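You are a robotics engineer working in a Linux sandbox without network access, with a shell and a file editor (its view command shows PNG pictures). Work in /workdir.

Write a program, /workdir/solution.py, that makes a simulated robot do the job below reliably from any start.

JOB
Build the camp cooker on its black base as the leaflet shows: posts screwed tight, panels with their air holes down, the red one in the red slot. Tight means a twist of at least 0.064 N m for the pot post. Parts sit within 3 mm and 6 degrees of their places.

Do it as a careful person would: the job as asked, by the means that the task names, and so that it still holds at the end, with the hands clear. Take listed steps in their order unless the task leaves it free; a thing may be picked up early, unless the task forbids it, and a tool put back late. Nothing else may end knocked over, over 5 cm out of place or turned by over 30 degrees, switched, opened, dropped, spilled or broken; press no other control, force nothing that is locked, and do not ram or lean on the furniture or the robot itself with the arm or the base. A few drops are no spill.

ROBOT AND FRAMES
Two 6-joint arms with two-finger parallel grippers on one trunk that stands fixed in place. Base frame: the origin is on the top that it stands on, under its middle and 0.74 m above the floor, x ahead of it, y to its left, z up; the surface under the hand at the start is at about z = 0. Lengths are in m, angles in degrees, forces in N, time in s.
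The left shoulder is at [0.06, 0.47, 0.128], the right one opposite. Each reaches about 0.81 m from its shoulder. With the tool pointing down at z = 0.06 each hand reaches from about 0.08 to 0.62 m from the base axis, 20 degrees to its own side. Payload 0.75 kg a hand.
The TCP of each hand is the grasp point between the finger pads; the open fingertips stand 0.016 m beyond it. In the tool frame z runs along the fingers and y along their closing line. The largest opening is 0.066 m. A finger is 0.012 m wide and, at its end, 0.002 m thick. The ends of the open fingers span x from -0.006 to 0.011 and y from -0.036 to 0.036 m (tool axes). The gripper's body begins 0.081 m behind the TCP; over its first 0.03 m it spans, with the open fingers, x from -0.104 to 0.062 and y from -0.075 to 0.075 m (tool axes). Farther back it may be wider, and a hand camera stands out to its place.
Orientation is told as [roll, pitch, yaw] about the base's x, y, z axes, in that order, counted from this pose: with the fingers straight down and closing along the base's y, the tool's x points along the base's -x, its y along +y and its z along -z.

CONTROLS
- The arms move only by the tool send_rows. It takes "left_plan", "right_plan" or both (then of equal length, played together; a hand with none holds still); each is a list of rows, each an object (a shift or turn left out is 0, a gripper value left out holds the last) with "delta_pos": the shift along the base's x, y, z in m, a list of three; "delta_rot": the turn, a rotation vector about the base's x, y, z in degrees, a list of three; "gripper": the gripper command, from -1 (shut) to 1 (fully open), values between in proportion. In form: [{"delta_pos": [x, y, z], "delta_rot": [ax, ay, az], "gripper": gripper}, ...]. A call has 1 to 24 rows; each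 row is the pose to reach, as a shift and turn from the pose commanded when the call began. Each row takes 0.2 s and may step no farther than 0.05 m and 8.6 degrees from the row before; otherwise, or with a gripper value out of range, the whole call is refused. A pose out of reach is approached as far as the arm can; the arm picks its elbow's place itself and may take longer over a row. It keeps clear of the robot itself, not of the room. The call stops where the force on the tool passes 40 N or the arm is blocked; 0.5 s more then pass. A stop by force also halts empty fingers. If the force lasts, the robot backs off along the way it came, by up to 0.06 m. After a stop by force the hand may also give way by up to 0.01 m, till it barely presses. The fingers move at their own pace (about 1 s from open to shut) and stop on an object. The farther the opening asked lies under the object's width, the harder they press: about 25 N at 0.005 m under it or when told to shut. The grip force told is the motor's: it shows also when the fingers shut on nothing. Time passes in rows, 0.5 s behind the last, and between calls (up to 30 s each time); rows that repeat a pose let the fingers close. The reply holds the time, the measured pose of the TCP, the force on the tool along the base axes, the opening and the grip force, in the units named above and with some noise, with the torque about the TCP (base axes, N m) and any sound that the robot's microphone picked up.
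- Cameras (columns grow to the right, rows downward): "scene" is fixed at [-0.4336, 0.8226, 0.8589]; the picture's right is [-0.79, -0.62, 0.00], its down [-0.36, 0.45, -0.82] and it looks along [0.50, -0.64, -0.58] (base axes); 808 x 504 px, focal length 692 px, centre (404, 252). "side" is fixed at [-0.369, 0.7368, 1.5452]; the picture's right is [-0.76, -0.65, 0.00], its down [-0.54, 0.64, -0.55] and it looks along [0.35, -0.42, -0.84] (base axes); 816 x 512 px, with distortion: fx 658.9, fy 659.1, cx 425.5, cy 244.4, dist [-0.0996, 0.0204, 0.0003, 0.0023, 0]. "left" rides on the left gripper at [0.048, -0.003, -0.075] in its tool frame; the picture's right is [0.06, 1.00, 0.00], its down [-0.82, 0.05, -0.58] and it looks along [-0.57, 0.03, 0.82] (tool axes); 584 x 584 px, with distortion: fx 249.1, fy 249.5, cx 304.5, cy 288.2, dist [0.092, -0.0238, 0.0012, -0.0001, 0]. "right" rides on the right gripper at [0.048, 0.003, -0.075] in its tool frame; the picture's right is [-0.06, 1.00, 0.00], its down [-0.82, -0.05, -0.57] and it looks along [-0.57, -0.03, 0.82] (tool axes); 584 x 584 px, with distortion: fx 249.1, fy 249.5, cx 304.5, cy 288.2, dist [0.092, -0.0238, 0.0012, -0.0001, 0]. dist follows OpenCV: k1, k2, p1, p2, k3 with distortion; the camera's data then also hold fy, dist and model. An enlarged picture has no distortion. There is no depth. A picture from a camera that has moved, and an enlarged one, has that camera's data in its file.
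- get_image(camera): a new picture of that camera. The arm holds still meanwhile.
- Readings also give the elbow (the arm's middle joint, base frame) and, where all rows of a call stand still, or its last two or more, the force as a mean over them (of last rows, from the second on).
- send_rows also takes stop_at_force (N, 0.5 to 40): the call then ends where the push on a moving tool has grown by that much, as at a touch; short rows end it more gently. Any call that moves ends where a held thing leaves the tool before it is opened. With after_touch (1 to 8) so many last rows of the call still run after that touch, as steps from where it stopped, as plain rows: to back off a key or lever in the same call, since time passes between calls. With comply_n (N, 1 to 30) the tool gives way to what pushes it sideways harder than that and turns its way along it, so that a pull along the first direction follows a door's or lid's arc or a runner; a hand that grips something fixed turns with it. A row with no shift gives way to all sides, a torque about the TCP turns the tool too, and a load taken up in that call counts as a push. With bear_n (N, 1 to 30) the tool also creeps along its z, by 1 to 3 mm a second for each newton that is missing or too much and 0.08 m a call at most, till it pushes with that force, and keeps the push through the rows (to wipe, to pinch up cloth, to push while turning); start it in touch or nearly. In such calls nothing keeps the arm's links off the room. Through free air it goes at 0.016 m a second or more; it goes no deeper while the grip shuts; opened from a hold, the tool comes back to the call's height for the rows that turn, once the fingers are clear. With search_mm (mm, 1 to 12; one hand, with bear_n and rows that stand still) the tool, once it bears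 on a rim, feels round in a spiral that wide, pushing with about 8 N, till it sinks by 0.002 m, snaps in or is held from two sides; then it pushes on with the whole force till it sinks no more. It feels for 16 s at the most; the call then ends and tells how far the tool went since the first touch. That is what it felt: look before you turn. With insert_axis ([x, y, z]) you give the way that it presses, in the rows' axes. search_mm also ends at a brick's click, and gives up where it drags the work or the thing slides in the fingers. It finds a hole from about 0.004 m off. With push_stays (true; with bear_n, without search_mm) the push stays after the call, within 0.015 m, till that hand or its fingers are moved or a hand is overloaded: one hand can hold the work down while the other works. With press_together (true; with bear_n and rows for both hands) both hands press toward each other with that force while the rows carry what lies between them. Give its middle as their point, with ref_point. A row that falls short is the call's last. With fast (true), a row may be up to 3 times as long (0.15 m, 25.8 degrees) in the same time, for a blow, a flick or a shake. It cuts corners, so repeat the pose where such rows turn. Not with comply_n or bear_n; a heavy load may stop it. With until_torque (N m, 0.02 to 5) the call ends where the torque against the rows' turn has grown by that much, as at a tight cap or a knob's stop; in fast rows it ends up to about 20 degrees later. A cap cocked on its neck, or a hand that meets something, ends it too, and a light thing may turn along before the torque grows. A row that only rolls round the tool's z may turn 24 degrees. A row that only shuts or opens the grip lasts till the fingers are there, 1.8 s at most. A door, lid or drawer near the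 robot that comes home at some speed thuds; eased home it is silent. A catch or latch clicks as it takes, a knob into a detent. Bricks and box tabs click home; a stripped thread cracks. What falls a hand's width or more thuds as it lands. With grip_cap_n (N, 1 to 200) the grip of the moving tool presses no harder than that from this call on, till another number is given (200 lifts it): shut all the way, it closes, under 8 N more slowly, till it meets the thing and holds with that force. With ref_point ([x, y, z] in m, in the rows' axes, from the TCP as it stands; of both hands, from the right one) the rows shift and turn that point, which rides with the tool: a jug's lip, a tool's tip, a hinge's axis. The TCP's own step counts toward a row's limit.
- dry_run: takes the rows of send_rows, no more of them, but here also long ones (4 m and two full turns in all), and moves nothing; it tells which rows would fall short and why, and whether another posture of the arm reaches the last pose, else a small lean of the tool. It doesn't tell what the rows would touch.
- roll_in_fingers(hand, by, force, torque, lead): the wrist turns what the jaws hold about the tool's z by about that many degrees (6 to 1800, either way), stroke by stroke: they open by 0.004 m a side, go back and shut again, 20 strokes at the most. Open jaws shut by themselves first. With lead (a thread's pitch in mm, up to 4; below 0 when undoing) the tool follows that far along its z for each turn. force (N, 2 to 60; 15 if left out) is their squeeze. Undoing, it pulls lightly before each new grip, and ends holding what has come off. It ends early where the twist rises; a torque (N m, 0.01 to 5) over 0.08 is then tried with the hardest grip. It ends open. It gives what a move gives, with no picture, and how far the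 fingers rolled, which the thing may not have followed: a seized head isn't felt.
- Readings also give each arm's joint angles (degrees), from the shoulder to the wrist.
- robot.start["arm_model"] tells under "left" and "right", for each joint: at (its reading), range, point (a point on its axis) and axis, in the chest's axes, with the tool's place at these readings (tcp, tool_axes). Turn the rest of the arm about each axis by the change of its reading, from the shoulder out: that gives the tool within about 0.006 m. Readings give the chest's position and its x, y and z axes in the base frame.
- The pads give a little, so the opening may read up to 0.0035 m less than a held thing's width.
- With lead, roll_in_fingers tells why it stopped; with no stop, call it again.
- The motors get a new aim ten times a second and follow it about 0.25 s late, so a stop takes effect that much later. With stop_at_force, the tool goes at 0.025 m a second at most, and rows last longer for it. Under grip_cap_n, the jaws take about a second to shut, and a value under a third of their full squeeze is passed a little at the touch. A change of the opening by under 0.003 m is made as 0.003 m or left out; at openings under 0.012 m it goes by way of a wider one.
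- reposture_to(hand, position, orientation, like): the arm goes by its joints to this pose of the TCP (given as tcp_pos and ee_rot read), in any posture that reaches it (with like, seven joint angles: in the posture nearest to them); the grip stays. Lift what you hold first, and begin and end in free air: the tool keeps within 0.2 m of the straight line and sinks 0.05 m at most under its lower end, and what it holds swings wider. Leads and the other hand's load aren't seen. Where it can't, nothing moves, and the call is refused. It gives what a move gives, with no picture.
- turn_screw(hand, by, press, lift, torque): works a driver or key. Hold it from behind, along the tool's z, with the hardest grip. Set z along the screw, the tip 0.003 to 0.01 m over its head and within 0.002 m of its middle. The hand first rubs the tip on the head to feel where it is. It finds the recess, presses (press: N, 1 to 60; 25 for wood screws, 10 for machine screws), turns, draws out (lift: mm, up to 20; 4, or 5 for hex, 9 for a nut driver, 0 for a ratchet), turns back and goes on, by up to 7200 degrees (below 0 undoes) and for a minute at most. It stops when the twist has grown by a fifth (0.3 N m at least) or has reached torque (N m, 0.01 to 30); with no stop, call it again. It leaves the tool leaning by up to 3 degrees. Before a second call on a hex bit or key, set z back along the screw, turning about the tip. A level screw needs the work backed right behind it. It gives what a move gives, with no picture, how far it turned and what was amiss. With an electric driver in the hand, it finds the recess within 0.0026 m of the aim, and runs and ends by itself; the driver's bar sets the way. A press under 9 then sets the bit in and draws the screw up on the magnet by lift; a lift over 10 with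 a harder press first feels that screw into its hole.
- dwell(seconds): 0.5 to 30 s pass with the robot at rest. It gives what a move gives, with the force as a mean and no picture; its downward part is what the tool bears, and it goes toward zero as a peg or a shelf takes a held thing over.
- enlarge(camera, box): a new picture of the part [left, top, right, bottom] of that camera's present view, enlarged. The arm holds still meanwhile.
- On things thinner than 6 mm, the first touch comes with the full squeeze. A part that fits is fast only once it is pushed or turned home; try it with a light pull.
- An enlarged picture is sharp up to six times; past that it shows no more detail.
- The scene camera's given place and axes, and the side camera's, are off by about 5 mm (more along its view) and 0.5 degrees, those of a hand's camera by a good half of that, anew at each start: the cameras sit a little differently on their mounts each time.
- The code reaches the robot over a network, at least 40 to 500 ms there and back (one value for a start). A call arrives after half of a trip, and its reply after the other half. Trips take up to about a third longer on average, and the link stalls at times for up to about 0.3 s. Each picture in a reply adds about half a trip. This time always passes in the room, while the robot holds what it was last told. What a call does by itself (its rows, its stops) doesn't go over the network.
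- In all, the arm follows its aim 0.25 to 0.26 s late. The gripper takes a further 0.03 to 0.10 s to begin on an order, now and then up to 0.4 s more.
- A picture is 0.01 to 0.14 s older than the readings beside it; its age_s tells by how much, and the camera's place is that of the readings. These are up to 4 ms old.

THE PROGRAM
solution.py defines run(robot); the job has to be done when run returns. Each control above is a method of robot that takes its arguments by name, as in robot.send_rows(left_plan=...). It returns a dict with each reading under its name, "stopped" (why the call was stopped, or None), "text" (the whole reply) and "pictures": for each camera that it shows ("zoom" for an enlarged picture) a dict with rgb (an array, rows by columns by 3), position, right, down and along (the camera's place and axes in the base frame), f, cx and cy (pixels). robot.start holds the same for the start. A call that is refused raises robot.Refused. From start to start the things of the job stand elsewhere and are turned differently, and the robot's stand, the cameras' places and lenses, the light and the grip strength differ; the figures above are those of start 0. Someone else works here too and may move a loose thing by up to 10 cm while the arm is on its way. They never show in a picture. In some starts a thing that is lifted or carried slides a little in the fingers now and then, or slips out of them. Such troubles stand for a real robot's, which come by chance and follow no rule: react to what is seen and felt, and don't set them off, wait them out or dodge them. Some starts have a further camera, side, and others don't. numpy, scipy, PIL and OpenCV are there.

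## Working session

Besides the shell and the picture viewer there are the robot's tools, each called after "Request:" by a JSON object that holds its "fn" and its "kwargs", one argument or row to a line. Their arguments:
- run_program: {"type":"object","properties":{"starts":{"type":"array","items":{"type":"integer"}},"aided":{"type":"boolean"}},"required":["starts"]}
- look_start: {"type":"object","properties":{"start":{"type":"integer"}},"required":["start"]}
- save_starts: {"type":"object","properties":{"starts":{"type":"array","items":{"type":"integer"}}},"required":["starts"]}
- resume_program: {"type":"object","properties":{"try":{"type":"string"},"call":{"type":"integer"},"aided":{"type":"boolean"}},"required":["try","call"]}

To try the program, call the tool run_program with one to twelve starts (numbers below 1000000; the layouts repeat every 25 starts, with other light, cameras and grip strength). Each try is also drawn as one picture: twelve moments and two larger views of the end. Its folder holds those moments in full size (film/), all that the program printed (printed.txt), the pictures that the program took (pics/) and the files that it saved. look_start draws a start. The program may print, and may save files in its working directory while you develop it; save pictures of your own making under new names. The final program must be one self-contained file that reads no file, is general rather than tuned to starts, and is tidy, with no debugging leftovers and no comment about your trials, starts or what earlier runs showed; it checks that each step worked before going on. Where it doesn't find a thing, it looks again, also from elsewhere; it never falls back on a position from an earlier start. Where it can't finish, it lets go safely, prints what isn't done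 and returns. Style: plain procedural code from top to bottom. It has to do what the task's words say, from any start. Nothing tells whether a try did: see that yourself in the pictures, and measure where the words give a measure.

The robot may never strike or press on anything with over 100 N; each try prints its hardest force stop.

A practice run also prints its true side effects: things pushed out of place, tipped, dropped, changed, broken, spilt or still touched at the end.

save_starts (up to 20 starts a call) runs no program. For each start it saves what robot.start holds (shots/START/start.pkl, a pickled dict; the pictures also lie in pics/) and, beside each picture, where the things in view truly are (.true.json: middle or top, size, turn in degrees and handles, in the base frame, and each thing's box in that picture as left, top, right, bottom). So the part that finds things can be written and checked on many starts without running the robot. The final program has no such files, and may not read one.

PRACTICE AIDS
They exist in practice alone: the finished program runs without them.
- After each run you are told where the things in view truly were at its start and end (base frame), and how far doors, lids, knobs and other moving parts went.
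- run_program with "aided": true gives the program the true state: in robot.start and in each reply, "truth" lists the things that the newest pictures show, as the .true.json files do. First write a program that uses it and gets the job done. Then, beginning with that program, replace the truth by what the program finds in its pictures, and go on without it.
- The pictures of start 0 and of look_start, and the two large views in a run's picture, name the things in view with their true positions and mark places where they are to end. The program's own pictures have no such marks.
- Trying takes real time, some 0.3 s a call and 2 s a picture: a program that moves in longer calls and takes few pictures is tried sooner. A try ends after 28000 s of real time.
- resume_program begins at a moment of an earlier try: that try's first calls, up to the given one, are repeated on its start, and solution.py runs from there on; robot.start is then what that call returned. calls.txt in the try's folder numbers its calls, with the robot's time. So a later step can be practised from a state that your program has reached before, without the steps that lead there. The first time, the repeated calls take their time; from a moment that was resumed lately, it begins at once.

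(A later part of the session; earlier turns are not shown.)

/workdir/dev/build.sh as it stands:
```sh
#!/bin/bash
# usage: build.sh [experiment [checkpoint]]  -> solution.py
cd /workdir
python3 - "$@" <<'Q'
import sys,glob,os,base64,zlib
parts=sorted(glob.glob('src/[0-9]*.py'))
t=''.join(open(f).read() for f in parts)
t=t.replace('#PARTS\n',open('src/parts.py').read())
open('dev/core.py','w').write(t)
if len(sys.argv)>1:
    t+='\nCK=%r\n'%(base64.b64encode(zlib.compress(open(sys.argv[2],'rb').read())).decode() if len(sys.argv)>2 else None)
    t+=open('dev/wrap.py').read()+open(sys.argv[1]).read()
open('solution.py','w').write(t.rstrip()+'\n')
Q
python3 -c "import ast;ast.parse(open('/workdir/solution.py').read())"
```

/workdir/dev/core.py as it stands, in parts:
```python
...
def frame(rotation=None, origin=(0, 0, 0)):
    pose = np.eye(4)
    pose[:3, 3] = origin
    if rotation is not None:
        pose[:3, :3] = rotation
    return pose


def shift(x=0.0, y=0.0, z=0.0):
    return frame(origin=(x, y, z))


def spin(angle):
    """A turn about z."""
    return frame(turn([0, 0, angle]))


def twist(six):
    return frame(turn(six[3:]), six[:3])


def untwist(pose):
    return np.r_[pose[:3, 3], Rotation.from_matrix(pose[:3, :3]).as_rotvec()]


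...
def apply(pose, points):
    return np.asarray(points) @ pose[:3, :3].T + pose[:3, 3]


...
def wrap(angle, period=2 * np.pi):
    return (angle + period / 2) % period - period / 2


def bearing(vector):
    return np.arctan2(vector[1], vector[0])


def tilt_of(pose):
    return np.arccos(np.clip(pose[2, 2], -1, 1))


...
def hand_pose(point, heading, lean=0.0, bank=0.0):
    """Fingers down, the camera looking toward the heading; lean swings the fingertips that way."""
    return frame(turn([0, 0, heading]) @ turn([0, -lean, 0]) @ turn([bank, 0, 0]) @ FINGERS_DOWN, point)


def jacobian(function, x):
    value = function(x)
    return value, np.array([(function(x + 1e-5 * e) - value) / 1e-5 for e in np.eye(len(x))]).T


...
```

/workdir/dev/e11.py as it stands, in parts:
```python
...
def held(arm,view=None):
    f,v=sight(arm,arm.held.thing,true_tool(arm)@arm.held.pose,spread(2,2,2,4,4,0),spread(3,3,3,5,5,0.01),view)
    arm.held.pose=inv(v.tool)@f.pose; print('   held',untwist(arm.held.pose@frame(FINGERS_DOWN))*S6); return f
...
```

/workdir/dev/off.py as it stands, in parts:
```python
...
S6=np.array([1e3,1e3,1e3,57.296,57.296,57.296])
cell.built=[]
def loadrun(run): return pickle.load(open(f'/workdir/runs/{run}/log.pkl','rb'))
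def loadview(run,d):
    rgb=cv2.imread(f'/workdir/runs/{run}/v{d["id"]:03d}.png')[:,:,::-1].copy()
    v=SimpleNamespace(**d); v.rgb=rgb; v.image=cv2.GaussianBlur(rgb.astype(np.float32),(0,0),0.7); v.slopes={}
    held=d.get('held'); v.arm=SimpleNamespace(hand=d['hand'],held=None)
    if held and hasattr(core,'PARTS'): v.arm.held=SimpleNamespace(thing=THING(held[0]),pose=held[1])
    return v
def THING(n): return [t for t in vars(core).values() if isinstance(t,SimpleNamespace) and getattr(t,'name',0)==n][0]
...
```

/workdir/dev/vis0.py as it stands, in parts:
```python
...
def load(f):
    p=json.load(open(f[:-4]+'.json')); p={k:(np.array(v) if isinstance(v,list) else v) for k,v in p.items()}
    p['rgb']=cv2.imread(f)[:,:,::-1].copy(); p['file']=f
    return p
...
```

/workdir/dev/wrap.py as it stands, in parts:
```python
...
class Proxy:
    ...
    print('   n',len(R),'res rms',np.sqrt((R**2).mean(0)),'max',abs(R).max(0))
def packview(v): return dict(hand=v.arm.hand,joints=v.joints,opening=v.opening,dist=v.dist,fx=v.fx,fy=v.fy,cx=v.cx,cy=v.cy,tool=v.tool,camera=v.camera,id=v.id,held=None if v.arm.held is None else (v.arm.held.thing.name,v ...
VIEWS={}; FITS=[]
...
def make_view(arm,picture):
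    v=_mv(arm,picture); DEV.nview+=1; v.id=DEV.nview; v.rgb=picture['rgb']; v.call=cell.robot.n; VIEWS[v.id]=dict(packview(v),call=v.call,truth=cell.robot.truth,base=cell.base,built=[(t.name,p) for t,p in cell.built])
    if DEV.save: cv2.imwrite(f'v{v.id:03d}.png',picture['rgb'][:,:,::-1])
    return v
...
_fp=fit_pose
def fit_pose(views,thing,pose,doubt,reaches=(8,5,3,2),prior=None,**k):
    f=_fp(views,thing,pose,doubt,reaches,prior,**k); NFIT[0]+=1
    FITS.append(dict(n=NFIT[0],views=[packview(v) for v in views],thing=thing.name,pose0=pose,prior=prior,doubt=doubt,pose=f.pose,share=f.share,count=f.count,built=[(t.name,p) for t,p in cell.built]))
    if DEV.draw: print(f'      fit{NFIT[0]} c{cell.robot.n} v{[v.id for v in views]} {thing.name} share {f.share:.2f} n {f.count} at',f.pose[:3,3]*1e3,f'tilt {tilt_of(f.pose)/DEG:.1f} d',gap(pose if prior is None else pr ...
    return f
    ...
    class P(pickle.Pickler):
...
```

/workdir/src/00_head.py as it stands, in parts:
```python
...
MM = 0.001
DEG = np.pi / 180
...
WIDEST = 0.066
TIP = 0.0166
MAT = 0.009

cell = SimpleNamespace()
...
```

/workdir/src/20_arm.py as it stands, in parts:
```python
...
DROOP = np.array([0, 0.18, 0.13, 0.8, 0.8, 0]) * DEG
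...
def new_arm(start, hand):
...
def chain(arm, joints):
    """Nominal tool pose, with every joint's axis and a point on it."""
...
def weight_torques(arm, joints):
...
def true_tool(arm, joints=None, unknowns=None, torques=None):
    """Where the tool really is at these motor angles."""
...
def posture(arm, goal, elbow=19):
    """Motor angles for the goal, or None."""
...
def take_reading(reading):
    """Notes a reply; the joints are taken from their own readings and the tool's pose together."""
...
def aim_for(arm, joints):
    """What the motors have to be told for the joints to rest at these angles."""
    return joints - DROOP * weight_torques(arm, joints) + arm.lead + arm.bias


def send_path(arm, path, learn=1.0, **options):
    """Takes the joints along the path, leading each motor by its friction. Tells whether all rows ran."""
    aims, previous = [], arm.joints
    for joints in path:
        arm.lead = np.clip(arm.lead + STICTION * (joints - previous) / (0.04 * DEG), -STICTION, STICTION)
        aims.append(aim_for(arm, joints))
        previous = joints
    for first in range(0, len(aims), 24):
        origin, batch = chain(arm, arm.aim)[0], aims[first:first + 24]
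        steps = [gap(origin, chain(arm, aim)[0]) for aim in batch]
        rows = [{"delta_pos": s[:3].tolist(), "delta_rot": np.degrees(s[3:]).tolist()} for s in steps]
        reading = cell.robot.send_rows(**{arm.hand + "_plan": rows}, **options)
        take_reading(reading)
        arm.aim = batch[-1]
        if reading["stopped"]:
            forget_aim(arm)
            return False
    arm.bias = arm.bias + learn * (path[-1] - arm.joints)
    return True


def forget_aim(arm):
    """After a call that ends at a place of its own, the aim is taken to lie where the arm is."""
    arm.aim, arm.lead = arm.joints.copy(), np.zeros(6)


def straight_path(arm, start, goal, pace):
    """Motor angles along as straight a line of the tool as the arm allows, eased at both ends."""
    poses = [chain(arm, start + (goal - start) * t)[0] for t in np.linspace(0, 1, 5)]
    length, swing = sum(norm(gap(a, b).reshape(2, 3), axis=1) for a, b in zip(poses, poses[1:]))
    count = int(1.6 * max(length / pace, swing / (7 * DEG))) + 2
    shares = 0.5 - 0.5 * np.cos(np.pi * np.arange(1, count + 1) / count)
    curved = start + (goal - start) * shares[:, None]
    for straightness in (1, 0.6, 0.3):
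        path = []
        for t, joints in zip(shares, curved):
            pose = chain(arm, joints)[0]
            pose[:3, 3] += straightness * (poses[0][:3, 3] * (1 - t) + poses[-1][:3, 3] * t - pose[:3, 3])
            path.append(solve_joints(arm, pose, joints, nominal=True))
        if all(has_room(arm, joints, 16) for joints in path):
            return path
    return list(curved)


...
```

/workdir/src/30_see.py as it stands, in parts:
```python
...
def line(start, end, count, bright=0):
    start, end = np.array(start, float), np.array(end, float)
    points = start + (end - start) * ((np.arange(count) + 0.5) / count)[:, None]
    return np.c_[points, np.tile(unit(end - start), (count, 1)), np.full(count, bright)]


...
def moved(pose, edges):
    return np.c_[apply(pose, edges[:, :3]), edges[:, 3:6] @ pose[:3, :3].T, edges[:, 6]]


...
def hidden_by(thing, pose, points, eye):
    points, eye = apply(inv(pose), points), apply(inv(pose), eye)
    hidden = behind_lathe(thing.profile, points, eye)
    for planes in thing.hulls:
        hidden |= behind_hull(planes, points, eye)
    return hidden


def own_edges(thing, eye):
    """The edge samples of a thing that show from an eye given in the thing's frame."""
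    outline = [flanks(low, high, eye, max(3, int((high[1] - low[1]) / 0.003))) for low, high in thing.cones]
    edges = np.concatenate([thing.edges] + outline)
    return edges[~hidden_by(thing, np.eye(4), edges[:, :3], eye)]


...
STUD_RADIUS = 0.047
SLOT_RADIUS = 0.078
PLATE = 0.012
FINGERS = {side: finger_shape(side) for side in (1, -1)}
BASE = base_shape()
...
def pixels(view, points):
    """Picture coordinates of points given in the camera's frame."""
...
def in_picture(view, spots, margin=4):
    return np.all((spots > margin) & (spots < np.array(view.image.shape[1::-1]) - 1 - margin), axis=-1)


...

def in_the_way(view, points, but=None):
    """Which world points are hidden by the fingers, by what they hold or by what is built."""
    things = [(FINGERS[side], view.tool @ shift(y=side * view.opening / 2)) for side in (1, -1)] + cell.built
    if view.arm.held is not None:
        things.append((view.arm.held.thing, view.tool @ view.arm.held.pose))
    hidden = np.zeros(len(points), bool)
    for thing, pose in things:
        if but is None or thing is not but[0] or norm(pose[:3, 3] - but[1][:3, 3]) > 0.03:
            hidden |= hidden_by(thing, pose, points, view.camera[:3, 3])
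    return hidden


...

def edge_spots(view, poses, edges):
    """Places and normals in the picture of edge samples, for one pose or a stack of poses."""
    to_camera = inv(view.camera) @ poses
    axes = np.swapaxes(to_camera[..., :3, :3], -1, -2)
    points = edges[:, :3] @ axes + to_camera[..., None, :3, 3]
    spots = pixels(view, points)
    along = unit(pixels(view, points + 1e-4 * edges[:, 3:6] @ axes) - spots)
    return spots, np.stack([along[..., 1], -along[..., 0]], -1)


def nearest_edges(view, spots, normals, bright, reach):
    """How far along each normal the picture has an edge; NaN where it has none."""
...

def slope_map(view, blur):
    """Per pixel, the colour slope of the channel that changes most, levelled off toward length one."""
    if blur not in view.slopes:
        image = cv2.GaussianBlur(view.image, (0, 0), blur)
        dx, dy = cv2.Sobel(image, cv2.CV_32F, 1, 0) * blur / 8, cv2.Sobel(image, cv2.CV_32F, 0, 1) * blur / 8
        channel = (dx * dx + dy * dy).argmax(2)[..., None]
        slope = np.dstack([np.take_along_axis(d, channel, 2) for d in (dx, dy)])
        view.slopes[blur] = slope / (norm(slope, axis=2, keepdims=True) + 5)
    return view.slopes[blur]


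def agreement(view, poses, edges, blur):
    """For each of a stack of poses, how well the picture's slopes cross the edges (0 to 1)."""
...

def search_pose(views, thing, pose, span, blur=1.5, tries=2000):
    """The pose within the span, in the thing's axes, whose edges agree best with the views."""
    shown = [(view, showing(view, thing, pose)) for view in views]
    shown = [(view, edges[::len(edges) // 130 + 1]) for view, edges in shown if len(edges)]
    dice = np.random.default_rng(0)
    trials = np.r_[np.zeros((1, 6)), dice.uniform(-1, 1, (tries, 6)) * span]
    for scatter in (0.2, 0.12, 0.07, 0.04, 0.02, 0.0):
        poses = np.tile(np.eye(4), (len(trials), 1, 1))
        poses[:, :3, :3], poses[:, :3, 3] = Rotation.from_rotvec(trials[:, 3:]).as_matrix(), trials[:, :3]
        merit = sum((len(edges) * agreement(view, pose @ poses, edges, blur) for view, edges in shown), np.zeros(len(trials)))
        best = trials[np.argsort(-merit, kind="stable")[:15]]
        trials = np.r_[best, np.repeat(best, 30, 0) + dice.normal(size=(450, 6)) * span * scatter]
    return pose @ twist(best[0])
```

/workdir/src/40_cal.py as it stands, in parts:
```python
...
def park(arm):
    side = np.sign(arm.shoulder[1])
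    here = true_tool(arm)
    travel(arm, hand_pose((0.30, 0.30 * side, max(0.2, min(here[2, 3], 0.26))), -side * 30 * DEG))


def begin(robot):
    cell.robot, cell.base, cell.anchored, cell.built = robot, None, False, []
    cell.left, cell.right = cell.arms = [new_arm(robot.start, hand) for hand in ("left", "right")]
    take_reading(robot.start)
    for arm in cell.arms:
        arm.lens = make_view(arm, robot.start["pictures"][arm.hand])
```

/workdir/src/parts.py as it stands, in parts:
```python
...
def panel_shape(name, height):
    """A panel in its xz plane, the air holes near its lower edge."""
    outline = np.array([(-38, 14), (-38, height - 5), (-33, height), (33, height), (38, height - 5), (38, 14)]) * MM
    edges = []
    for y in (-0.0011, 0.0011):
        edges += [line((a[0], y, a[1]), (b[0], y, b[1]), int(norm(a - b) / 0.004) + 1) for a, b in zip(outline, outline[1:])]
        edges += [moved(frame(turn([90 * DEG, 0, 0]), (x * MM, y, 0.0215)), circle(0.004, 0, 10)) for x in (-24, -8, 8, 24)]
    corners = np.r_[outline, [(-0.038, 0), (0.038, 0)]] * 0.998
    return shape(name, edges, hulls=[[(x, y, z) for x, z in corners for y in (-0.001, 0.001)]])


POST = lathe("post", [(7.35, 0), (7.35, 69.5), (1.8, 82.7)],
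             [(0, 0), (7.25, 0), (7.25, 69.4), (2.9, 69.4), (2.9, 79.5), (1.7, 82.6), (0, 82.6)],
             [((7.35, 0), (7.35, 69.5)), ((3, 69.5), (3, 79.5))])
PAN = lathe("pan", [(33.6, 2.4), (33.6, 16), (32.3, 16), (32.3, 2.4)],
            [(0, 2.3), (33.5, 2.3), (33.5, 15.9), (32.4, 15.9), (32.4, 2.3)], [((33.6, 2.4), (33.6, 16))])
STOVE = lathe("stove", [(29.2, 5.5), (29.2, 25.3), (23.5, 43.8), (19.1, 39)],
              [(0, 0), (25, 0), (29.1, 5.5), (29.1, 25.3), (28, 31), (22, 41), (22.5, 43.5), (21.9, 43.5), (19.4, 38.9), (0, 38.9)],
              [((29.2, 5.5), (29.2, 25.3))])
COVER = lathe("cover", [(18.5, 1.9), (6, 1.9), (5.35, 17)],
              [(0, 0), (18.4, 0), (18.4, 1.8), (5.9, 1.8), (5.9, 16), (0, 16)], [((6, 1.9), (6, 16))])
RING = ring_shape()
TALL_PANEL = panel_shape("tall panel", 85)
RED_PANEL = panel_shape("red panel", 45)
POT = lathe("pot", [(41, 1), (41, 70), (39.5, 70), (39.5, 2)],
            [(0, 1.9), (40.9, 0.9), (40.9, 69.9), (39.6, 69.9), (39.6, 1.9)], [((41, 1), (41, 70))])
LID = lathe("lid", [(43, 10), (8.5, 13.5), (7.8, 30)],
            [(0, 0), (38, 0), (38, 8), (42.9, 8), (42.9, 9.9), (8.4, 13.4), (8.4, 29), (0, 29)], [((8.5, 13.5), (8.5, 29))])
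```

Request:
{"fn": "resume_program", "kwargs": {
  "try": "017_start0",
  "call": 47
}}

```text
start 0: the program ran to its end; ended at 149 s after 29 calls; force stops 0; side effects: none; picture: runs/019_start0/film.png
truly, at the start (base frame, m): priming pan middle [0.163, -0.089, 0.013], turned 28.0 degrees; red can stove middle [0.43, -0.22, 0.032], turned -90.0 degrees; copper filler cover middle [0.34, -0.22, 0.018], turned -90.0 degrees; pot ring middle [0.222, -0.367, 0.02], turned 100.0 degrees; blue brew pot middle [0.41, -0.359, 0.044], turned -90.0 degrees; blue brew lid middle [0.194, 0.307, 0.024], turned -151.0 degrees; low windscreen panel middle [0.4, 0.1, 0.032], turned 0.0 degrees; tall windscreen panel middle [0.4, 0.148, 0.052], turned 0.0 degrees; tall windscreen panel middle [0.4, 0.193, 0.052], turned 0.0 degrees; tall windscreen panel middle [0.4, 0.238, 0.052], turned 0.0 degrees; tall windscreen panel middle [0.4, 0.283, 0.052], turned 0.0 degrees; tall windscreen panel middle [0.4, 0.328, 0.052], turned 0.0 degrees; pot post middle [0.265, 0.095, 0.051], turned -90.0 degrees; pot post middle [0.265, 0.15, 0.051], turned -90.0 degrees; pot post middle [0.265, 0.205, 0.051], turned -90.0 degrees; cooker base middle [0.335, -0.055, 0.02], turned -90.0 degrees
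truly, at the end (base frame, m): priming pan middle [0.163, -0.089, 0.013], turned 28.0 degrees; red can stove middle [0.43, -0.22, 0.032], turned -90.0 degrees; copper filler cover middle [0.34, -0.22, 0.018], turned -90.0 degrees; pot ring middle [0.222, -0.367, 0.02], turned 100.0 degrees; blue brew pot middle [0.41, -0.359, 0.044], turned -90.0 degrees; blue brew lid middle [0.194, 0.307, 0.024], turned -151.0 degrees; low windscreen panel middle [0.4, 0.1, 0.032], turned 0.0 degrees; tall windscreen panel middle [0.4, 0.148, 0.052], turned 0.0 degrees; tall windscreen panel middle [0.4, 0.193, 0.052], turned 0.0 degrees; tall windscreen panel middle [0.4, 0.238, 0.052], turned 0.0 degrees; tall windscreen panel middle [0.4, 0.283, 0.052], turned 0.0 degrees; tall windscreen panel middle [0.4, 0.328, 0.052], turned 0.0 degrees; pot post middle [0.265, 0.095, 0.051], turned -90.0 degrees; pot post middle [0.265, 0.15, 0.051], turned -90.0 degrees; pot post middle [0.265, 0.205, 0.051], turned -90.0 degrees; cooker base middle [0.335, -0.055, 0.02], turned -90.0 degrees
46  2.18 -0.43 -0.41] lag [ 0.2  -1.05 -0.91 -0.19  0.3   0.23] F [-0.6  0.8  0.4] 0.03
roll-90    t118.7 [ 1.06 -1.19  2.11 -0.49  0.12] lag [ 0.2  -1.06 -0.87 -0.11  0.44  1.28] F [-0.5  2.  -0.2] -0.02
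roll90     t120.1 [ 0.95 -0.64  2.06 -0.25 -0.19] lag [ 0.18 -1.07 -0.84 -0.08  0.51 -0.2 ] F [-0.1  1.   0. ] 0.06
roll-90    t121.5 [ 1.02  0.07  5.58 -0.26 -0.06] lag [ 0.17 -1.23 -1.23 -0.19  1.2   1.03] F [ 2.4 -2.9  0. ] -0.01
roll90     t122.9 [ 1.89 -1.78  1.32 -0.71 -0.51] lag [ 0.18 -1.19 -0.49 -0.16 -0.28 -0.52] F [-2.6  3.2  0.6] 0.02
roll-90    t124.3 [ 0.32  0.95  3.3  -0.15 -0.09] lag [ 0.2  -1.38 -0.52 -0.2   0.74  1.15] F [ 1.3 -2.7  0.9] 0.01
roll90     t125.8 [ 2.09 -1.7   0.99 -0.86 -0.61] lag [ 0.16 -1.35 -0.12 -0.18 -0.65 -0.23] F [-1.4  4.8 -0.4] 0.02
roll-90    t127.2 [ 1.82  0.77  5.03 -0.54 -0.26] lag [ 0.16 -1.46 -0.7  -0.44  0.73  1.44] F [ 2.4 -4.3  0. ] -0.03
roll90     t128.7 [ 1.69 -1.7   2.8  -0.84 -0.6 ] lag [ 0.2  -1.42 -0.35 -0.18 -0.33 -0.27] F [-1.4  4.  -0.7] 0.0
dwell      t134.3 [ 1.66 -1.01  1.41 -0.79 -0.52] lag [ 0.15 -1.49  0.04 -0.13 -0.58  0.09] F [-0.7  3.2 -0.1] 0.03
   [69 send_rows] stopped in row 3 (left hand): the force on the tool changed by as much as was asked; the commanded pose now lies on the row's line, as far along as the tool got []
stop       t135.5 [ 1.35 -0.12 -1.43 -0.59 -0.42] lag [ 0.13 -1.47  0.56 -0.13 -0.89  0.15] F [ 0.9 -0.6  0.9] 0.05
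dwell      t138.1 [ 1.44 -0.1  -1.13 -0.62 -0.43] lag [-0.01 -0.03  0.   -0.    0.   -0.01] F [ 0.7  0.5 -0.6] 0.03
dwell      t140.7 [ 1.62 -0.09 -0.94 -0.65 -0.42] lag [-0.04 -0.04 -0.02  0.02  0.01 -0.03] F [-0.1 -0.3  0.2] 0.03
travel     t141.9 [ 0.83  0.08  4.47 -0.55 -0.39] lag [-0.3  -1.24 -0.03 -0.14 -0.3  -0.2 ] F [-1.3  1.1 -1.9] 0.01
     bias [-0.05  0.94  0.77 -0.08 -0.29 -0.  ]
travel     t143.2 [ 0.14 -0.23  2.19 -0.15 -0.13] lag [-0.29 -1.41  0.46 -0.19 -0.27  0.17] F [ 2.3 -5.1  0.5] 0.04
     bias [-0.04  0.77  0.65 -0.13 -0.21  0.37]
travel     t145.4 [-0.57  2.71 -2.11  0.17  0.37] lag [-0.5  -1.29  1.28  0.06 -0.42  0.05] F [ 1.6 -3.3  0.9] 0.01
     bias [-0.25  0.48  1.48  0.12 -0.42  0.22]
travel     t147.4 [-0.84 -1.53 -1.24  0.15  0.14] lag [ 0.13  0.06 -0.02  0.21 -0.04  0.56] F [-2.4  5.3 -0.7] -0.01
     bias [-0.12  1.    0.77  0.17 -0.03  0.36]
travel     t148.7 [ 0.17 -0.39 -1.96  0.25 -0.13] lag [ 0.22  0.38  0.37 -0.02 -0.06  0.53] F [ 1.2 -0.8  0.2] -0.03
     bias [-0.03  1.32  0.57 -0.06  0.01  0.33]
real 42 cpu 0
```

```bash
cd /workdir && cat runs/019_start0/printed.txt | cut -c1-260 | head -14
```

```text
there      t100.5 [-0.46  0.38 -1.73  0.18  0.06] lag [ 0.25 -0.94 -0.36 -0.06  0.39  0.85] F [-0.2 -0.6  0.7] 0.0
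dwell      t103.1 [-0.45  0.06 -1.24  0.09  0.05] lag [ 0.26 -0.95 -0.43 -0.03  0.39  0.84] F [ 0.6 -0.2  0.7] -0.02
dwell      t105.7 [-0.26 -0.12 -0.76  0.05  0.02] lag [ 0.25 -0.94 -0.54 -0.03  0.44  0.84] F [ 0.8 -0.7  0.8] -0.02
dwell      t108.3 [ 0.04 -0.22 -0.29 -0.03 -0.02] lag [ 0.23 -0.97 -0.57 -0.03  0.42  0.82] F [ 0.3 -1.2  0.5] 0.0
grip       t109.9 [ 0.75 -0.51 -0.04 -0.15 -0.23] lag [ 0.22 -1.   -0.56 -0.16  0.24  0.83] F [-1.4  1.7 -0.5] 0.01
grip       t111.3 [ 0.32  0.79  0.04  0.23 -0.11] lag [ 0.22 -1.   -0.57 -0.23  0.64  0.84] F [ 1.1 -1.1  0.1] 0.02
grip       t112.7 [-0.09  0.11  0.24  0.05 -0.01] lag [ 0.23 -1.   -0.61 -0.06  0.57  0.83] F [ 1.1 -0.5  0. ] -0.01
gripcap    t114.4 [ 0.37 -0.85  0.29 -0.24 -0.12] lag [ 0.22 -1.01 -0.61 -0.03  0.26  0.82] F [-1.2  2.6 -0.8] -0.02
roll-90    t115.8 [ 0.35 -0.14  1.12 -0.09  0.08] lag [ 0.19 -1.04 -0.72 -0.03  0.62  1.24] F [-0.4  0.6  0.2] -0.06
roll90     t117.3 [ 1.56 -1.46  2.18 -0.43 -0.41] lag [ 0.2  -1.05 -0.91 -0.19  0.3   0.23] F [-0.6  0.8  0.4] 0.03
roll-90    t118.7 [ 1.06 -1.19  2.11 -0.49  0.12] lag [ 0.2  -1.06 -0.87 -0.11  0.44  1.28] F [-0.5  2.  -0.2] -0.02
roll90     t120.1 [ 0.95 -0.64  2.06 -0.25 -0.19] lag [ 0.18 -1.07 -0.84 -0.08  0.51 -0.2 ] F [-0.1  1.   0. ] 0.06
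roll-90    t121.5 [ 1.02  0.07  5.58 -0.26 -0.06] lag [ 0.17 -1.23 -1.23 -0.19  1.2   1.03] F [ 2.4 -2.9  0. ] -0.01
roll90     t122.9 [ 1.89 -1.78  1.32 -0.71 -0.51] lag [ 0.18 -1.19 -0.49 -0.16 -0.28 -0.52] F [-2.6  3.2  0.6] 0.02
```

```bash
cd /workdir && python3 - <<'P'
s=open('src/30_see.py').read()
old=s[s.index('def fit_pose('):s.index('def slope_map')]
new='''def fit_pose(views, thing, pose, doubt, reaches=(8, 5, 3, 2), prior=None, pivot=np.eye(4)):
    """Draws a thing's edges onto those in the views. doubt is the spread round the prior, in the pivot's axes."""
    anchor, back = (pose if prior is None else prior) @ pivot, inv(pivot)
    x, information = untwist(inv(anchor) @ pose @ pivot), np.diag(doubt ** -2.0)
    misses, expected = np.zeros(0), 0
    for reach in reaches:
        pose, matches, expected = anchor @ twist(x) @ back, [], 0
        for view in views:
            edges = showing(view, thing, pose)
            expected += len(edges)
            if len(edges):
                spots, normals = edge_spots(view, pose, edges)
                offsets = nearest_edges(view, spots, normals, edges[:, 6], reach)
                found = np.isfinite(offsets)
                matches.append((view, edges[found, :3], (spots + offsets[:, None] * normals)[found], normals[found]))
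        if sum(len(match[1]) for match in matches) < 6:
            return SimpleNamespace(pose=pose, share=0.0, count=0, covariance=np.diag(doubt ** 2))

        def errors(y):
            trial = anchor @ twist(y) @ back
            return np.concatenate([((pixels(view, apply(inv(view.camera) @ trial, points)) - goals) * normals).sum(1)
                                   for view, points, goals, normals in matches])
        misses, slopes = jacobian(errors, x)
        step = np.zeros(6)
        for scale in np.geomspace(reach, max(0.5, reach / 6), 6):
            weights = 1 / (1 + ((misses + slopes @ step) / scale) ** 2) ** 2
            information = slopes.T @ (slopes * weights[:, None]) + np.diag(doubt ** -2.0)
            step = -np.linalg.solve(information, slopes.T @ (weights * misses) + x / doubt ** 2)
        x, misses = x + step, misses + slopes @ step
    count = int((np.abs(misses) < 0.6 * reaches[-1]).sum())
    return SimpleNamespace(pose=anchor @ twist(x) @ back, share=count / expected, count=count, covariance=inv(information))


'''
s=s.replace(old,new)
old=s[s.index('def search_pose('):]
new='''def search_pose(views, thing, pose, span, blur=1.5, tries=2000, pivot=np.eye(4)):
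    """The pose within the span, in the pivot's axes, whose edges agree best with the views."""
    shown = [(view, showing(view, thing, pose)) for view in views]
    shown = [(view, moved(inv(pivot), edges[::len(edges) // 130 + 1])) for view, edges in shown if len(edges)]
    dice = np.random.default_rng(0)
    trials = np.r_[np.zeros((1, 6)), dice.uniform(-1, 1, (tries, 6)) * span]
    for scatter in (0.2, 0.12, 0.07, 0.04, 0.02, 0.0):
        poses = np.tile(np.eye(4), (len(trials), 1, 1))
        poses[:, :3, :3], poses[:, :3, 3] = Rotation.from_rotvec(trials[:, 3:]).as_matrix(), trials[:, :3]
        merit = sum((len(edges) * agreement(view, pose @ pivot @ poses, edges, blur) for view, edges in shown),
                    np.zeros(len(trials)))
        best = trials[np.argsort(-merit, kind="stable")[:15]]
        trials = np.r_[best, np.repeat(best, 30, 0) + dice.normal(size=(450, 6)) * span * scatter]
    return pose @ pivot @ twist(best[0]) @ inv(pivot)

'''
s=s.replace(old,new)
old=s[s.index('def in_the_way('):s.index('def edge_spots')]
new='''def in_the_way(view, points, thing, pose):
    """Which world points on a thing at this pose are hidden by the fingers or by the other parts."""
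    others = [(FINGERS[side], view.tool @ shift(y=side * view.opening / 2)) for side in (1, -1)]
    for part in cell.parts:
        place = pose_of(part)
        if place is not None and (part.thing is not thing or norm(place[:3, 3] - pose[:3, 3]) > 0.025):
            others.append((part.thing, place))
    hidden = np.zeros(len(points), bool)
    for other, place in others:
        hidden |= hidden_by(other, place, points, view.camera[:3, 3])
    return hidden


def pose_of(part):
    """A part's pose in the world, whether it lies loose, is held or sits on the base; None if it is not known."""
    if part.pose is None or part.carrier is None:
        return part.pose
    return (cell.base if part.carrier == "base" else true_tool(getattr(cell, part.carrier))) @ part.pose


def showing(view, thing, pose):
    """The edge samples of a thing at this pose that the view should show."""
    edges = own_edges(thing, apply(inv(pose), view.camera[:3, 3]))
    points = apply(pose, edges[:, :3])
    seen = in_picture(view, pixels(view, apply(inv(view.camera), points)))
    if thing.name != "finger":
        seen &= ~in_the_way(view, points, thing, pose)
    return edges[seen]


'''
s=s.replace(old,new).replace('PLATE = 0.012','PLATE = 0.011')
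open('src/30_see.py','w').write(s)

s=open('src/40_cal.py').read()
s=s.replace("cell.robot, cell.base, cell.anchored, cell.built = robot, None, False, []","cell.robot, cell.base, cell.anchored, cell.parts = robot, None, False, []")
s=s.replace("hand_pose((0.30, 0.30 * side,","hand_pose((0.30, 0.36 * side,")
open('src/40_cal.py','w').write(s)

s=open('src/20_arm.py').read()
s=s.replace('''        if reading["stopped"]:
            forget_aim(arm)
            return False''','''        if reading["stopped"]:
            resume_aim(arm, reading)
            return False''')
old=s[s.index('def forget_aim'):s.index('def straight_path')]
new='''def resume_aim(arm, reading):
    """Works out where a stopped call has left the motors' aim."""
    arm.lead = np.zeros(6)
    if "measured" in reading["stopped"]:
        arm.bias = DROOP * weight_torques(arm, arm.joints)
    arm.aim = aim_for(arm, arm.joints)


def roll(arm, angle, step=23 * DEG, **options):
    """Turns the hand about its own axis, clockwise as seen from the wrist. Tells whether all rows ran."""
    pose, axes, _ = chain(arm, arm.aim)
    shares = np.linspace(0, 1, int(abs(angle) / step) + 2)[1:]
    rows = [{"delta_rot": (pose[:3, 2] * angle / DEG * share).tolist()} for share in shares]
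    reading = cell.robot.send_rows(**{arm.hand + "_plan": rows}, **options)
    take_reading(reading)
    arm.aim[5] += angle * np.sign(axes[5] @ pose[:3, 2])
    if reading["stopped"]:
        resume_aim(arm, reading)
    return not reading["stopped"]


'''
s=s.replace(old,new)
open('src/20_arm.py','w').write(s)

s=open('src/parts.py').read()
s=s.replace('''    corners = np.r_[outline,''','''    edges += [line((x, -0.0007, z), (x, 0.0007, z), 3) for x, z in np.r_[outline[1:-1], [(-0.038, 0), (0.038, 0)]]]
    corners = np.r_[outline,''')
open('src/parts.py','w').write(s)
s=open('dev/wrap.py').read()
s=s.replace("held=None if v.arm.held is None else (v.arm.held.thing.name,v.arm.held.pose))","parts=[(p.thing.name,pose_of(p)) for p in cell.parts])")
s=s.replace(",built=[(t.name,p) for t,p in cell.built])",")").replace("views=[packview(v) for v in views],thing","views=[packview(v) for v in views],pivot=k.get('pivot'),thing")
open('dev/wrap.py','w').write(s)
s=open('dev/off.py').read()
s=s.replace("cell.built=[]","cell.parts=[]").replace("""    held=d.get('held'); v.arm=SimpleNamespace(hand=d['hand'],held=None)
    if held and hasattr(core,'PARTS'): v.arm.held=SimpleNamespace(thing=THING(held[0]),pose=held[1])
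""","""    v.arm=SimpleNamespace(hand=d['hand'],held=None)
    cell.parts=[SimpleNamespace(thing=THING(n),pose=p,carrier=None) for n,p in d.get('parts',[])]
""")
open('dev/off.py','w').write(s)
P
cat > src/50_plan.py <<'P'
# ---------------------------------------------------------------- grips


def pinch(point, heading=0.0, lean=0.0, across=0.003):
    """The tool's pose that has the middle of its pads, so far across them, on the point (millimetres, degrees)."""
    return hand_pose(np.array(point) * MM, heading * DEG, lean * DEG) @ shift(-across, 0, -PINCH)


def handling(thing, turns, grips, width, clear, squeeze, entry, footprint):
    """How a kind of part is handled.

    turns: in how many turns about its axis it looks the same. grips: (tool pose, cost) in its frame.
    width, clear: the opening that holds it and the one that passes round it. squeeze: the grip's force.
    entry: how far above its seat it first meets it. footprint: upright bars (end, end, radius, top) that enclose it.
    """
    vars(thing).update(turns=turns, grips=grips, width=width * MM, clear=clear * MM, squeeze=squeeze, entry=entry * MM,
                       footprint=[(np.r_[a, top] * MM, np.r_[b, top] * MM, r * MM) for a, b, r, top in footprint])


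def disc(radius, top):
    return (0, 0), (0, 0), radius, top


def leaning(point, leans, per_degree=0.06):
    return [(pinch(point, 0, lean), per_degree * abs(lean)) for lean in leans]


def wall_grips(radius, z, azimuths, leans=(0,)):
    return [(spin(azimuth * DEG) @ pinch((radius, 0, z), heading, lean), 0.08 * abs(lean))
            for azimuth in azimuths for heading in (90, -90) for lean in leans]


PINCH = 0.010
handling(POST, 24, [(pinch((0, 0, 54), across=0), 0)] + leaning((0, 0, 56), (10, 16, 22, 30)), 14.5, 36, 200, 8,
         [disc(7.5, 70), disc(3, 83)])
handling(PAN, 72, wall_grips(33, 11.5, [0], (-5, 0, 5)), 1.3, 18, 200, 4, [disc(34, 16)])
handling(STOVE, 24, leaning((0, 0, 23), (-18, -12, 0, 12, 18)), 58, 66, 12, 14, [disc(29.5, 45)])
handling(COVER, 24, leaning((0, 0, 11), (0, 10, 20)), 12, 26, 200, 6, [disc(18.5, 2), disc(6, 17)])
handling(RING, 3, wall_grips(51.8, 13.5, [60], (-12, 0, 12)), 2.6, 18, 200, 13.5,
         [disc(56, 4)] + [(*apply(spin(k * DEG), [(52, -9, 0), (52, 9, 0)])[:, :2], 1.5, 22) for k in (60, 180, 300)])
handling(TALL_PANEL, 2, leaning((0, 0, 77), (-30, -20, -10, 0, 10, 20, 30)), 2.2, 20, 200, 11, [((-37, 0), (37, 0), 1.2, 85)])
handling(RED_PANEL, 2, leaning((0, 0, 42), (0,)), 2.2, 20, 200, 11, [((-37, 0), (37, 0), 1.2, 45)])
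handling(POT, 1, wall_grips(40.3, 58, range(-120, 121, 30), (-12, 0, 12)), 1.5, 20, 200, 19,
         [disc(41, 70), ((-41, 0), (-67, 0), 3, 60)])
handling(LID, 24, leaning((0, 0, 23), (0, 15, 25, 35)), 17, 36, 200, 8, [disc(43, 12), disc(8.5, 30)])


def hand_points(opening):
    """Points all over the fingers and the gripper's body, in the tool's frame."""
    levels = np.array([(16.6, -1.5, 9, 2), (0, -7, 12, 8), (-20, -15, 17, 19), (-40, -23, 22, 27), (-48, -26, 30, 28),
                       (-60, -29, 33, 29)]) * MM
    points = []
    for z in np.linspace(levels[-1, 0], levels[0, 0], 14):
        low, high, thick = (np.interp(-z, -levels[:, 0], levels[:, k]) for k in (1, 2, 3))
        points += [(x, side * (opening / 2 + y), z) for x in np.linspace(low, high, 7) for y in np.linspace(0, thick, 4)
                   for side in (1, -1)]
    body = [(x, y, z) for x in np.linspace(-0.104, 0.08, 8) for y in np.linspace(-0.075, 0.075, 6) for z in (-0.081, -0.14)]
    return np.array(points + body)


def obstacles(but=None):
    """The upright bars that enclose the known parts, the held one and this one left out."""
    placed = [(part.thing, pose_of(part)) for part in cell.parts
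              if part is not but and part.pose is not None and part.carrier in (None, "base")]
    placed.append((BASE, cell.base))
    return [(apply(pose, a), apply(pose, b), r) for thing, pose in placed for a, b, r in thing.footprint]


def clearance(points, bars):
    """How near the points come to the bars and to the robot's trunk."""
    nearest = norm(points[:, :2], axis=1).min() - TRUNK
    for a, b, radius in bars:
        along, offsets = (b - a)[:2], points[:, :2] - a[:2]
        offsets = offsets - np.clip(offsets @ along / (along @ along + 1e-12), 0, 1)[:, None] * along
        nearest = min(nearest, np.maximum(norm(offsets, axis=1) - radius, points[:, 2] - max(a[2], b[2])).min())
    return nearest


def awkwardness(arm, tool, points, bars):
    """A cost of working at this pose: a stretched elbow, little room, a far-turned wrist. Infinite out of reach."""
    joints, above = posture(arm, tool), posture(arm, shift(z=0.035) @ tool)
    if joints is None or above is None:
        return np.inf
    stretch = max(0.0, 38 - min(joints[2], above[2]) / DEG)
    room = clearance(apply(tool, points), bars)
    return stretch ** 2 / 60 + 12 * np.exp(min(-room / 0.004, 4)) + abs(joints[5]) / np.pi


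def best_turn(arm, thing, pose, grip, points, bars):
    """Among the turns in which the thing looks the same, the pose that suits the grip best, and its cost."""
    poses = [pose @ spin(2 * np.pi * k / thing.turns) for k in range(thing.turns)]
    costs = [awkwardness(arm, option @ grip, points, bars) for option in poses]
    return poses[int(np.argmin(costs))], min(costs)


def plan_move(part, seat, arms):
    """The arm and grip that take the part from where it is to the seat (base frame), or None."""
    thing, bars, plans = part.thing, obstacles(but=part), []
    taking, leaving = hand_points(thing.clear), hand_points(min(thing.width + 0.008, WIDEST))
    for arm in arms:
        for grip, cost in thing.grips:
            start, first = best_turn(arm, thing, pose_of(part), grip, taking, bars)
            if first < np.inf:
                end, second = best_turn(arm, thing, cell.base @ seat, grip, leaving, bars)
                plans.append(SimpleNamespace(arm=arm, grip=grip, start=start, seat=inv(cell.base) @ end, cost=cost + first + second))
    return min((plan for plan in plans if plan.cost < np.inf), key=lambda plan: plan.cost, default=None)


P
sed -i 's/^MAT = 0.009/MAT = 0.009\nTRUNK = 0.05/' src/00_head.py
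python3 - <<'P'
s=open('/workdir/src/50_plan.py').read()
s=s.replace('''

def hand_points(''','''BASE.footprint = [(np.array([0, 0, 0.011]), np.array([0, 0, 0.011]), 0.1)] + [
    (*apply(spin(k * 60 * DEG), [(SLOT_RADIUS, -0.037, 0.022), (SLOT_RADIUS, 0.037, 0.022)]), 0.006) for k in range(6)]


def hand_points(''')
open('/workdir/src/50_plan.py','w').write(s)
P
dev/build.sh; cat > dev/planchk.py <<'P'
from off import *
import json,time
NAMES={'pot post':POST,'priming pan':PAN,'red can stove':STOVE,'copper filler cover':COVER,'pot ring':RING,'tall windscreen panel':TALL_PANEL,'low windscreen panel':RED_PANEL,'blue brew pot':POT,'blue brew lid':LID}
def setup(k):
    st=pickle.load(open(f'/workdir/shots/{k}/start.pkl','rb')); cell.left,cell.right=cell.arms=[new_arm(st,h) for h in('left','right')]
    T={}
    for f in ('scene','side','left','right'):
        try: J=json.load(open(f'/workdir/shots/{k}/pics/000_{f}.true.json'))
        except FileNotFoundError: continue
        for t in J: T[(t['name'],tuple(t['centre']))]=t
    cell.parts=[]
    for t in T.values():
        c=t['centre']
        if t['name']=='cooker base': cell.base=shift(c[0],c[1],MAT)
        else:
            th=NAMES[t['name']]; P=shift(c[0],c[1],c[2]-t['size'][2]/2)@spin((t['yaw']+(90 if th is RING else 180 if th is POT else 0))*DEG)
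            if th is POT: P=P@shift(0.0145)
            cell.parts.append(SimpleNamespace(thing=th,pose=P,carrier=None))
slot=lambda a: spin(a*DEG)@shift(SLOT_RADIUS,0,PLATE)@spin(90*DEG)
SEATS=[(POST,spin(a*DEG)@shift(STUD_RADIUS,0,PLATE)) for a in(-120,0,120)]+[(PAN,shift(z=PLATE)),(STOVE,shift(z=PLATE+.0024)),(COVER,shift(z=PLATE+.0414)),(RING,shift(z=PLATE+.0695))]+[(TALL_PANEL,slot(a)) for a in(-60,-120,0,60,120)]+[(RED_PANEL,slot(180)),(POT,shift(z=PLATE+.0733)@spin(90*DEG)),(LID,shift(z=PLATE+.135))]
def describe(arm,T,th,w,part):
    q=posture(arm,T); return f'head {bearing(-T[:3,0])/DEG:5.0f} tilt {180-tilt_of(T)/DEG:3.0f} elb {q[2]/DEG:3.0f} roll {q[5]/DEG:4.0f} room {clearance(apply(T,hand_points(w)),obstacles(part))*1e3:5.1f}'
if __name__=='__main__':
  for k in sys.argv[1:]:
    setup(k); print('start',k,cell.base[:2,3],len(cell.parts))
    for th,seat in SEATS:
        c=[p for p in cell.parts if p.thing is th and p.carrier is None]
        if not c: continue
        part=min(c,key=lambda p:p.pose[1,3]); t=time.time(); pl=plan_move(part,seat,cell.arms)
        if pl is None: print(th.name,'NONE')
        else: print(f'{th.name:10s} {pl.arm.hand:5s} cost {pl.cost:5.1f} pick',describe(pl.arm,pl.start@pl.grip,th,th.clear,part),'| put',describe(pl.arm,cell.base@pl.seat@pl.grip,th,min(th.width+.008,WIDEST),part),f'{time.time()-t:.1f}s')
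        part.pose,part.carrier=seat,'base'
P
cd dev; python3 planchk.py 0 1
```

```text
Traceback (most recent call last):
  File "/workdir/dev/planchk.py", line 25, in <module>
    setup(k); print('start',k,cell.base[:2,3],len(cell.parts))
    ~~~~~^^^
  File "/workdir/dev/planchk.py", line 10, in setup
    for t in J: T[(t['name'],tuple(t['centre']))]=t
                   ~^^^^^^^^
TypeError: string indices must be integers, not 'str'
```

```bash
cd /workdir/dev; head -c 300 ../shots/0/pics/000_scene.true.json; echo; sed -i "s/for t in J: T/for t in J['things']: T/" planchk.py; python3 planchk.py 0 1
```

```text
{"time_s": 0.0, "things": [{"name": "priming pan", "centre": [0.163, -0.089, 0.013], "size": [0.067, 0.067, 0.016], "yaw": 28.0, "tilt": 10, "foot_top_z": [-0.002, 0.029], "box": [437, 269, 472, 298]}, {"name": "red can stove", "centre": [0.43, -0.22, 0.032], "size": [0.058, 0.058, 0.045], "yaw": -9
start 0 [ 0.34 -0.06] 15
post       right cost   1.0 pick head    75 tilt  16 elb  54 roll   -6 room  35.6 | put head    60 tilt  16 elb 102 roll   -5 room  37.0 6.0s
post       left  cost   1.3 pick head   -75 tilt  16 elb 119 roll  -26 room  17.4 | put head   -60 tilt  16 elb  44 roll   -2 room  37.0 6.6s
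post       left  cost   0.1 pick head   -45 tilt   0 elb 117 roll    7 room  47.5 | put head   -60 tilt   0 elb  52 roll    3 room  36.4 5.0s
pan        right cost   3.8 pick head    73 tilt   0 elb 106 roll    7 room  24.5 | put head    90 tilt   0 elb  81 roll  -30 room   4.9 16.7s
stove      right cost   8.3 pick head    30 tilt  12 elb  78 roll    3 room  33.0 | put head    -0 tilt  12 elb  66 roll   50 room   2.0 4.4s
cover      right cost  18.0 pick head    45 tilt   0 elb 111 roll   -3 room  28.0 | put head    60 tilt   0 elb  71 roll   -4 room  -1.6 2.6s
ring       right cost   0.2 pick head    40 tilt   0 elb 148 roll    8 room  54.5 | put head    90 tilt   0 elb  77 roll  -28 room  23.8 0.7s
tall panel NONE
tall panel left  cost   3.9 pick head    -0 tilt  30 elb 111 roll   69 room  14.4 | put head   -30 tilt  30 elb  44 roll   49 room   9.7 0.8s
tall panel left  cost   3.8 pick head    -0 tilt  30 elb 118 roll   65 room  14.4 | put head   -90 tilt  30 elb  50 roll  -46 room   9.7 0.7s
tall panel left  cost   3.0 pick head    -0 tilt   0 elb 102 roll   29 room  18.7 | put head   150 tilt   0 elb  45 roll -154 room   7.6 0.7s
tall panel left  cost   1.4 pick head    -0 tilt   0 elb 107 roll   22 room 134.5 | put head  -150 tilt   0 elb  63 roll  -87 room  10.6 0.5s
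red panel  left  cost  17.7 pick head    -0 tilt   0 elb  72 roll   47 room  31.0 | put head   -90 tilt   0 elb  44 roll  -20 room  -1.5 0.1s
pot        right cost   0.2 pick head    30 tilt   0 elb 109 roll   -4 room  93.7 | put head    30 tilt   0 elb  51 roll   30 room  33.2 2.0s
lid        left  cost   4.2 pick head   -46 tilt  25 elb 161 roll   14 room 209.1 | put head   -60 tilt  25 elb  55 roll    3 room   6.2 5.4s
start 1 [ 0.34 -0.06] 15
post       right cost   1.0 pick head    75 tilt  16 elb  54 roll   -6 room  35.6 | put head    60 tilt  16 elb 102 roll   -5 room  37.0 6.0s
post       left  cost   1.3 pick head   -75 tilt  16 elb 119 roll  -26 room  17.4 | put head   -60 tilt  16 elb  44 roll   -2 room  37.0 6.5s
post       left  cost   0.1 pick head   -45 tilt   0 elb 117 roll    7 room  47.1 | put head   -60 tilt   0 elb  52 roll    2 room  36.4 4.9s
pan        right cost   3.7 pick head    77 tilt   0 elb  96 roll   -2 room  27.5 | put head    30 tilt   0 elb  80 roll   23 room   4.9 14.3s
stove      right cost   8.3 pick head    36 tilt  12 elb  75 roll   -3 room  43.3 | put head    -0 tilt  12 elb  66 roll   50 room   2.0 4.4s
cover      right cost  18.0 pick head    45 tilt   0 elb 111 roll   -3 room  28.0 | put head    60 tilt   0 elb  71 roll   -4 room  -1.6 2.6s
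ring       right cost   0.4 pick head    20 tilt   0 elb 144 roll   30 room  43.9 | put head    90 tilt   0 elb  77 roll  -28 room  23.8 0.7s
tall panel NONE
tall panel left  cost   3.9 pick head    -0 tilt  30 elb 111 roll   69 room  14.4 | put head   -30 tilt  30 elb  44 roll   49 room   9.7 0.8s
tall panel left  cost   3.8 pick head    -0 tilt  30 elb 118 roll   65 room  14.4 | put head   -90 tilt  30 elb  50 roll  -46 room   9.7 0.7s
tall panel left  cost   3.0 pick head    -0 tilt   0 elb 102 roll   29 room  18.7 | put head   150 tilt   0 elb  45 roll -154 room   7.6 0.6s
tall panel left  cost   1.4 pick head    -0 tilt   0 elb 107 roll   23 room  90.8 | put head  -150 tilt   0 elb  63 roll  -87 room  10.6 0.5s
red panel  left  cost  17.7 pick head    -0 tilt   0 elb  72 roll   47 room  31.0 | put head   -90 tilt   0 elb  44 roll  -21 room  -1.5 0.1s
pot        right cost   0.2 pick head    30 tilt   0 elb 109 roll   -4 room  94.6 | put head    30 tilt   0 elb  51 roll   30 room  33.2 2.1s
lid        left  cost   4.2 pick head   -29 tilt  25 elb 157 roll   15 room 206.3 | put head   -60 tilt  25 elb  55 roll    3 room   6.2 5.2s
```

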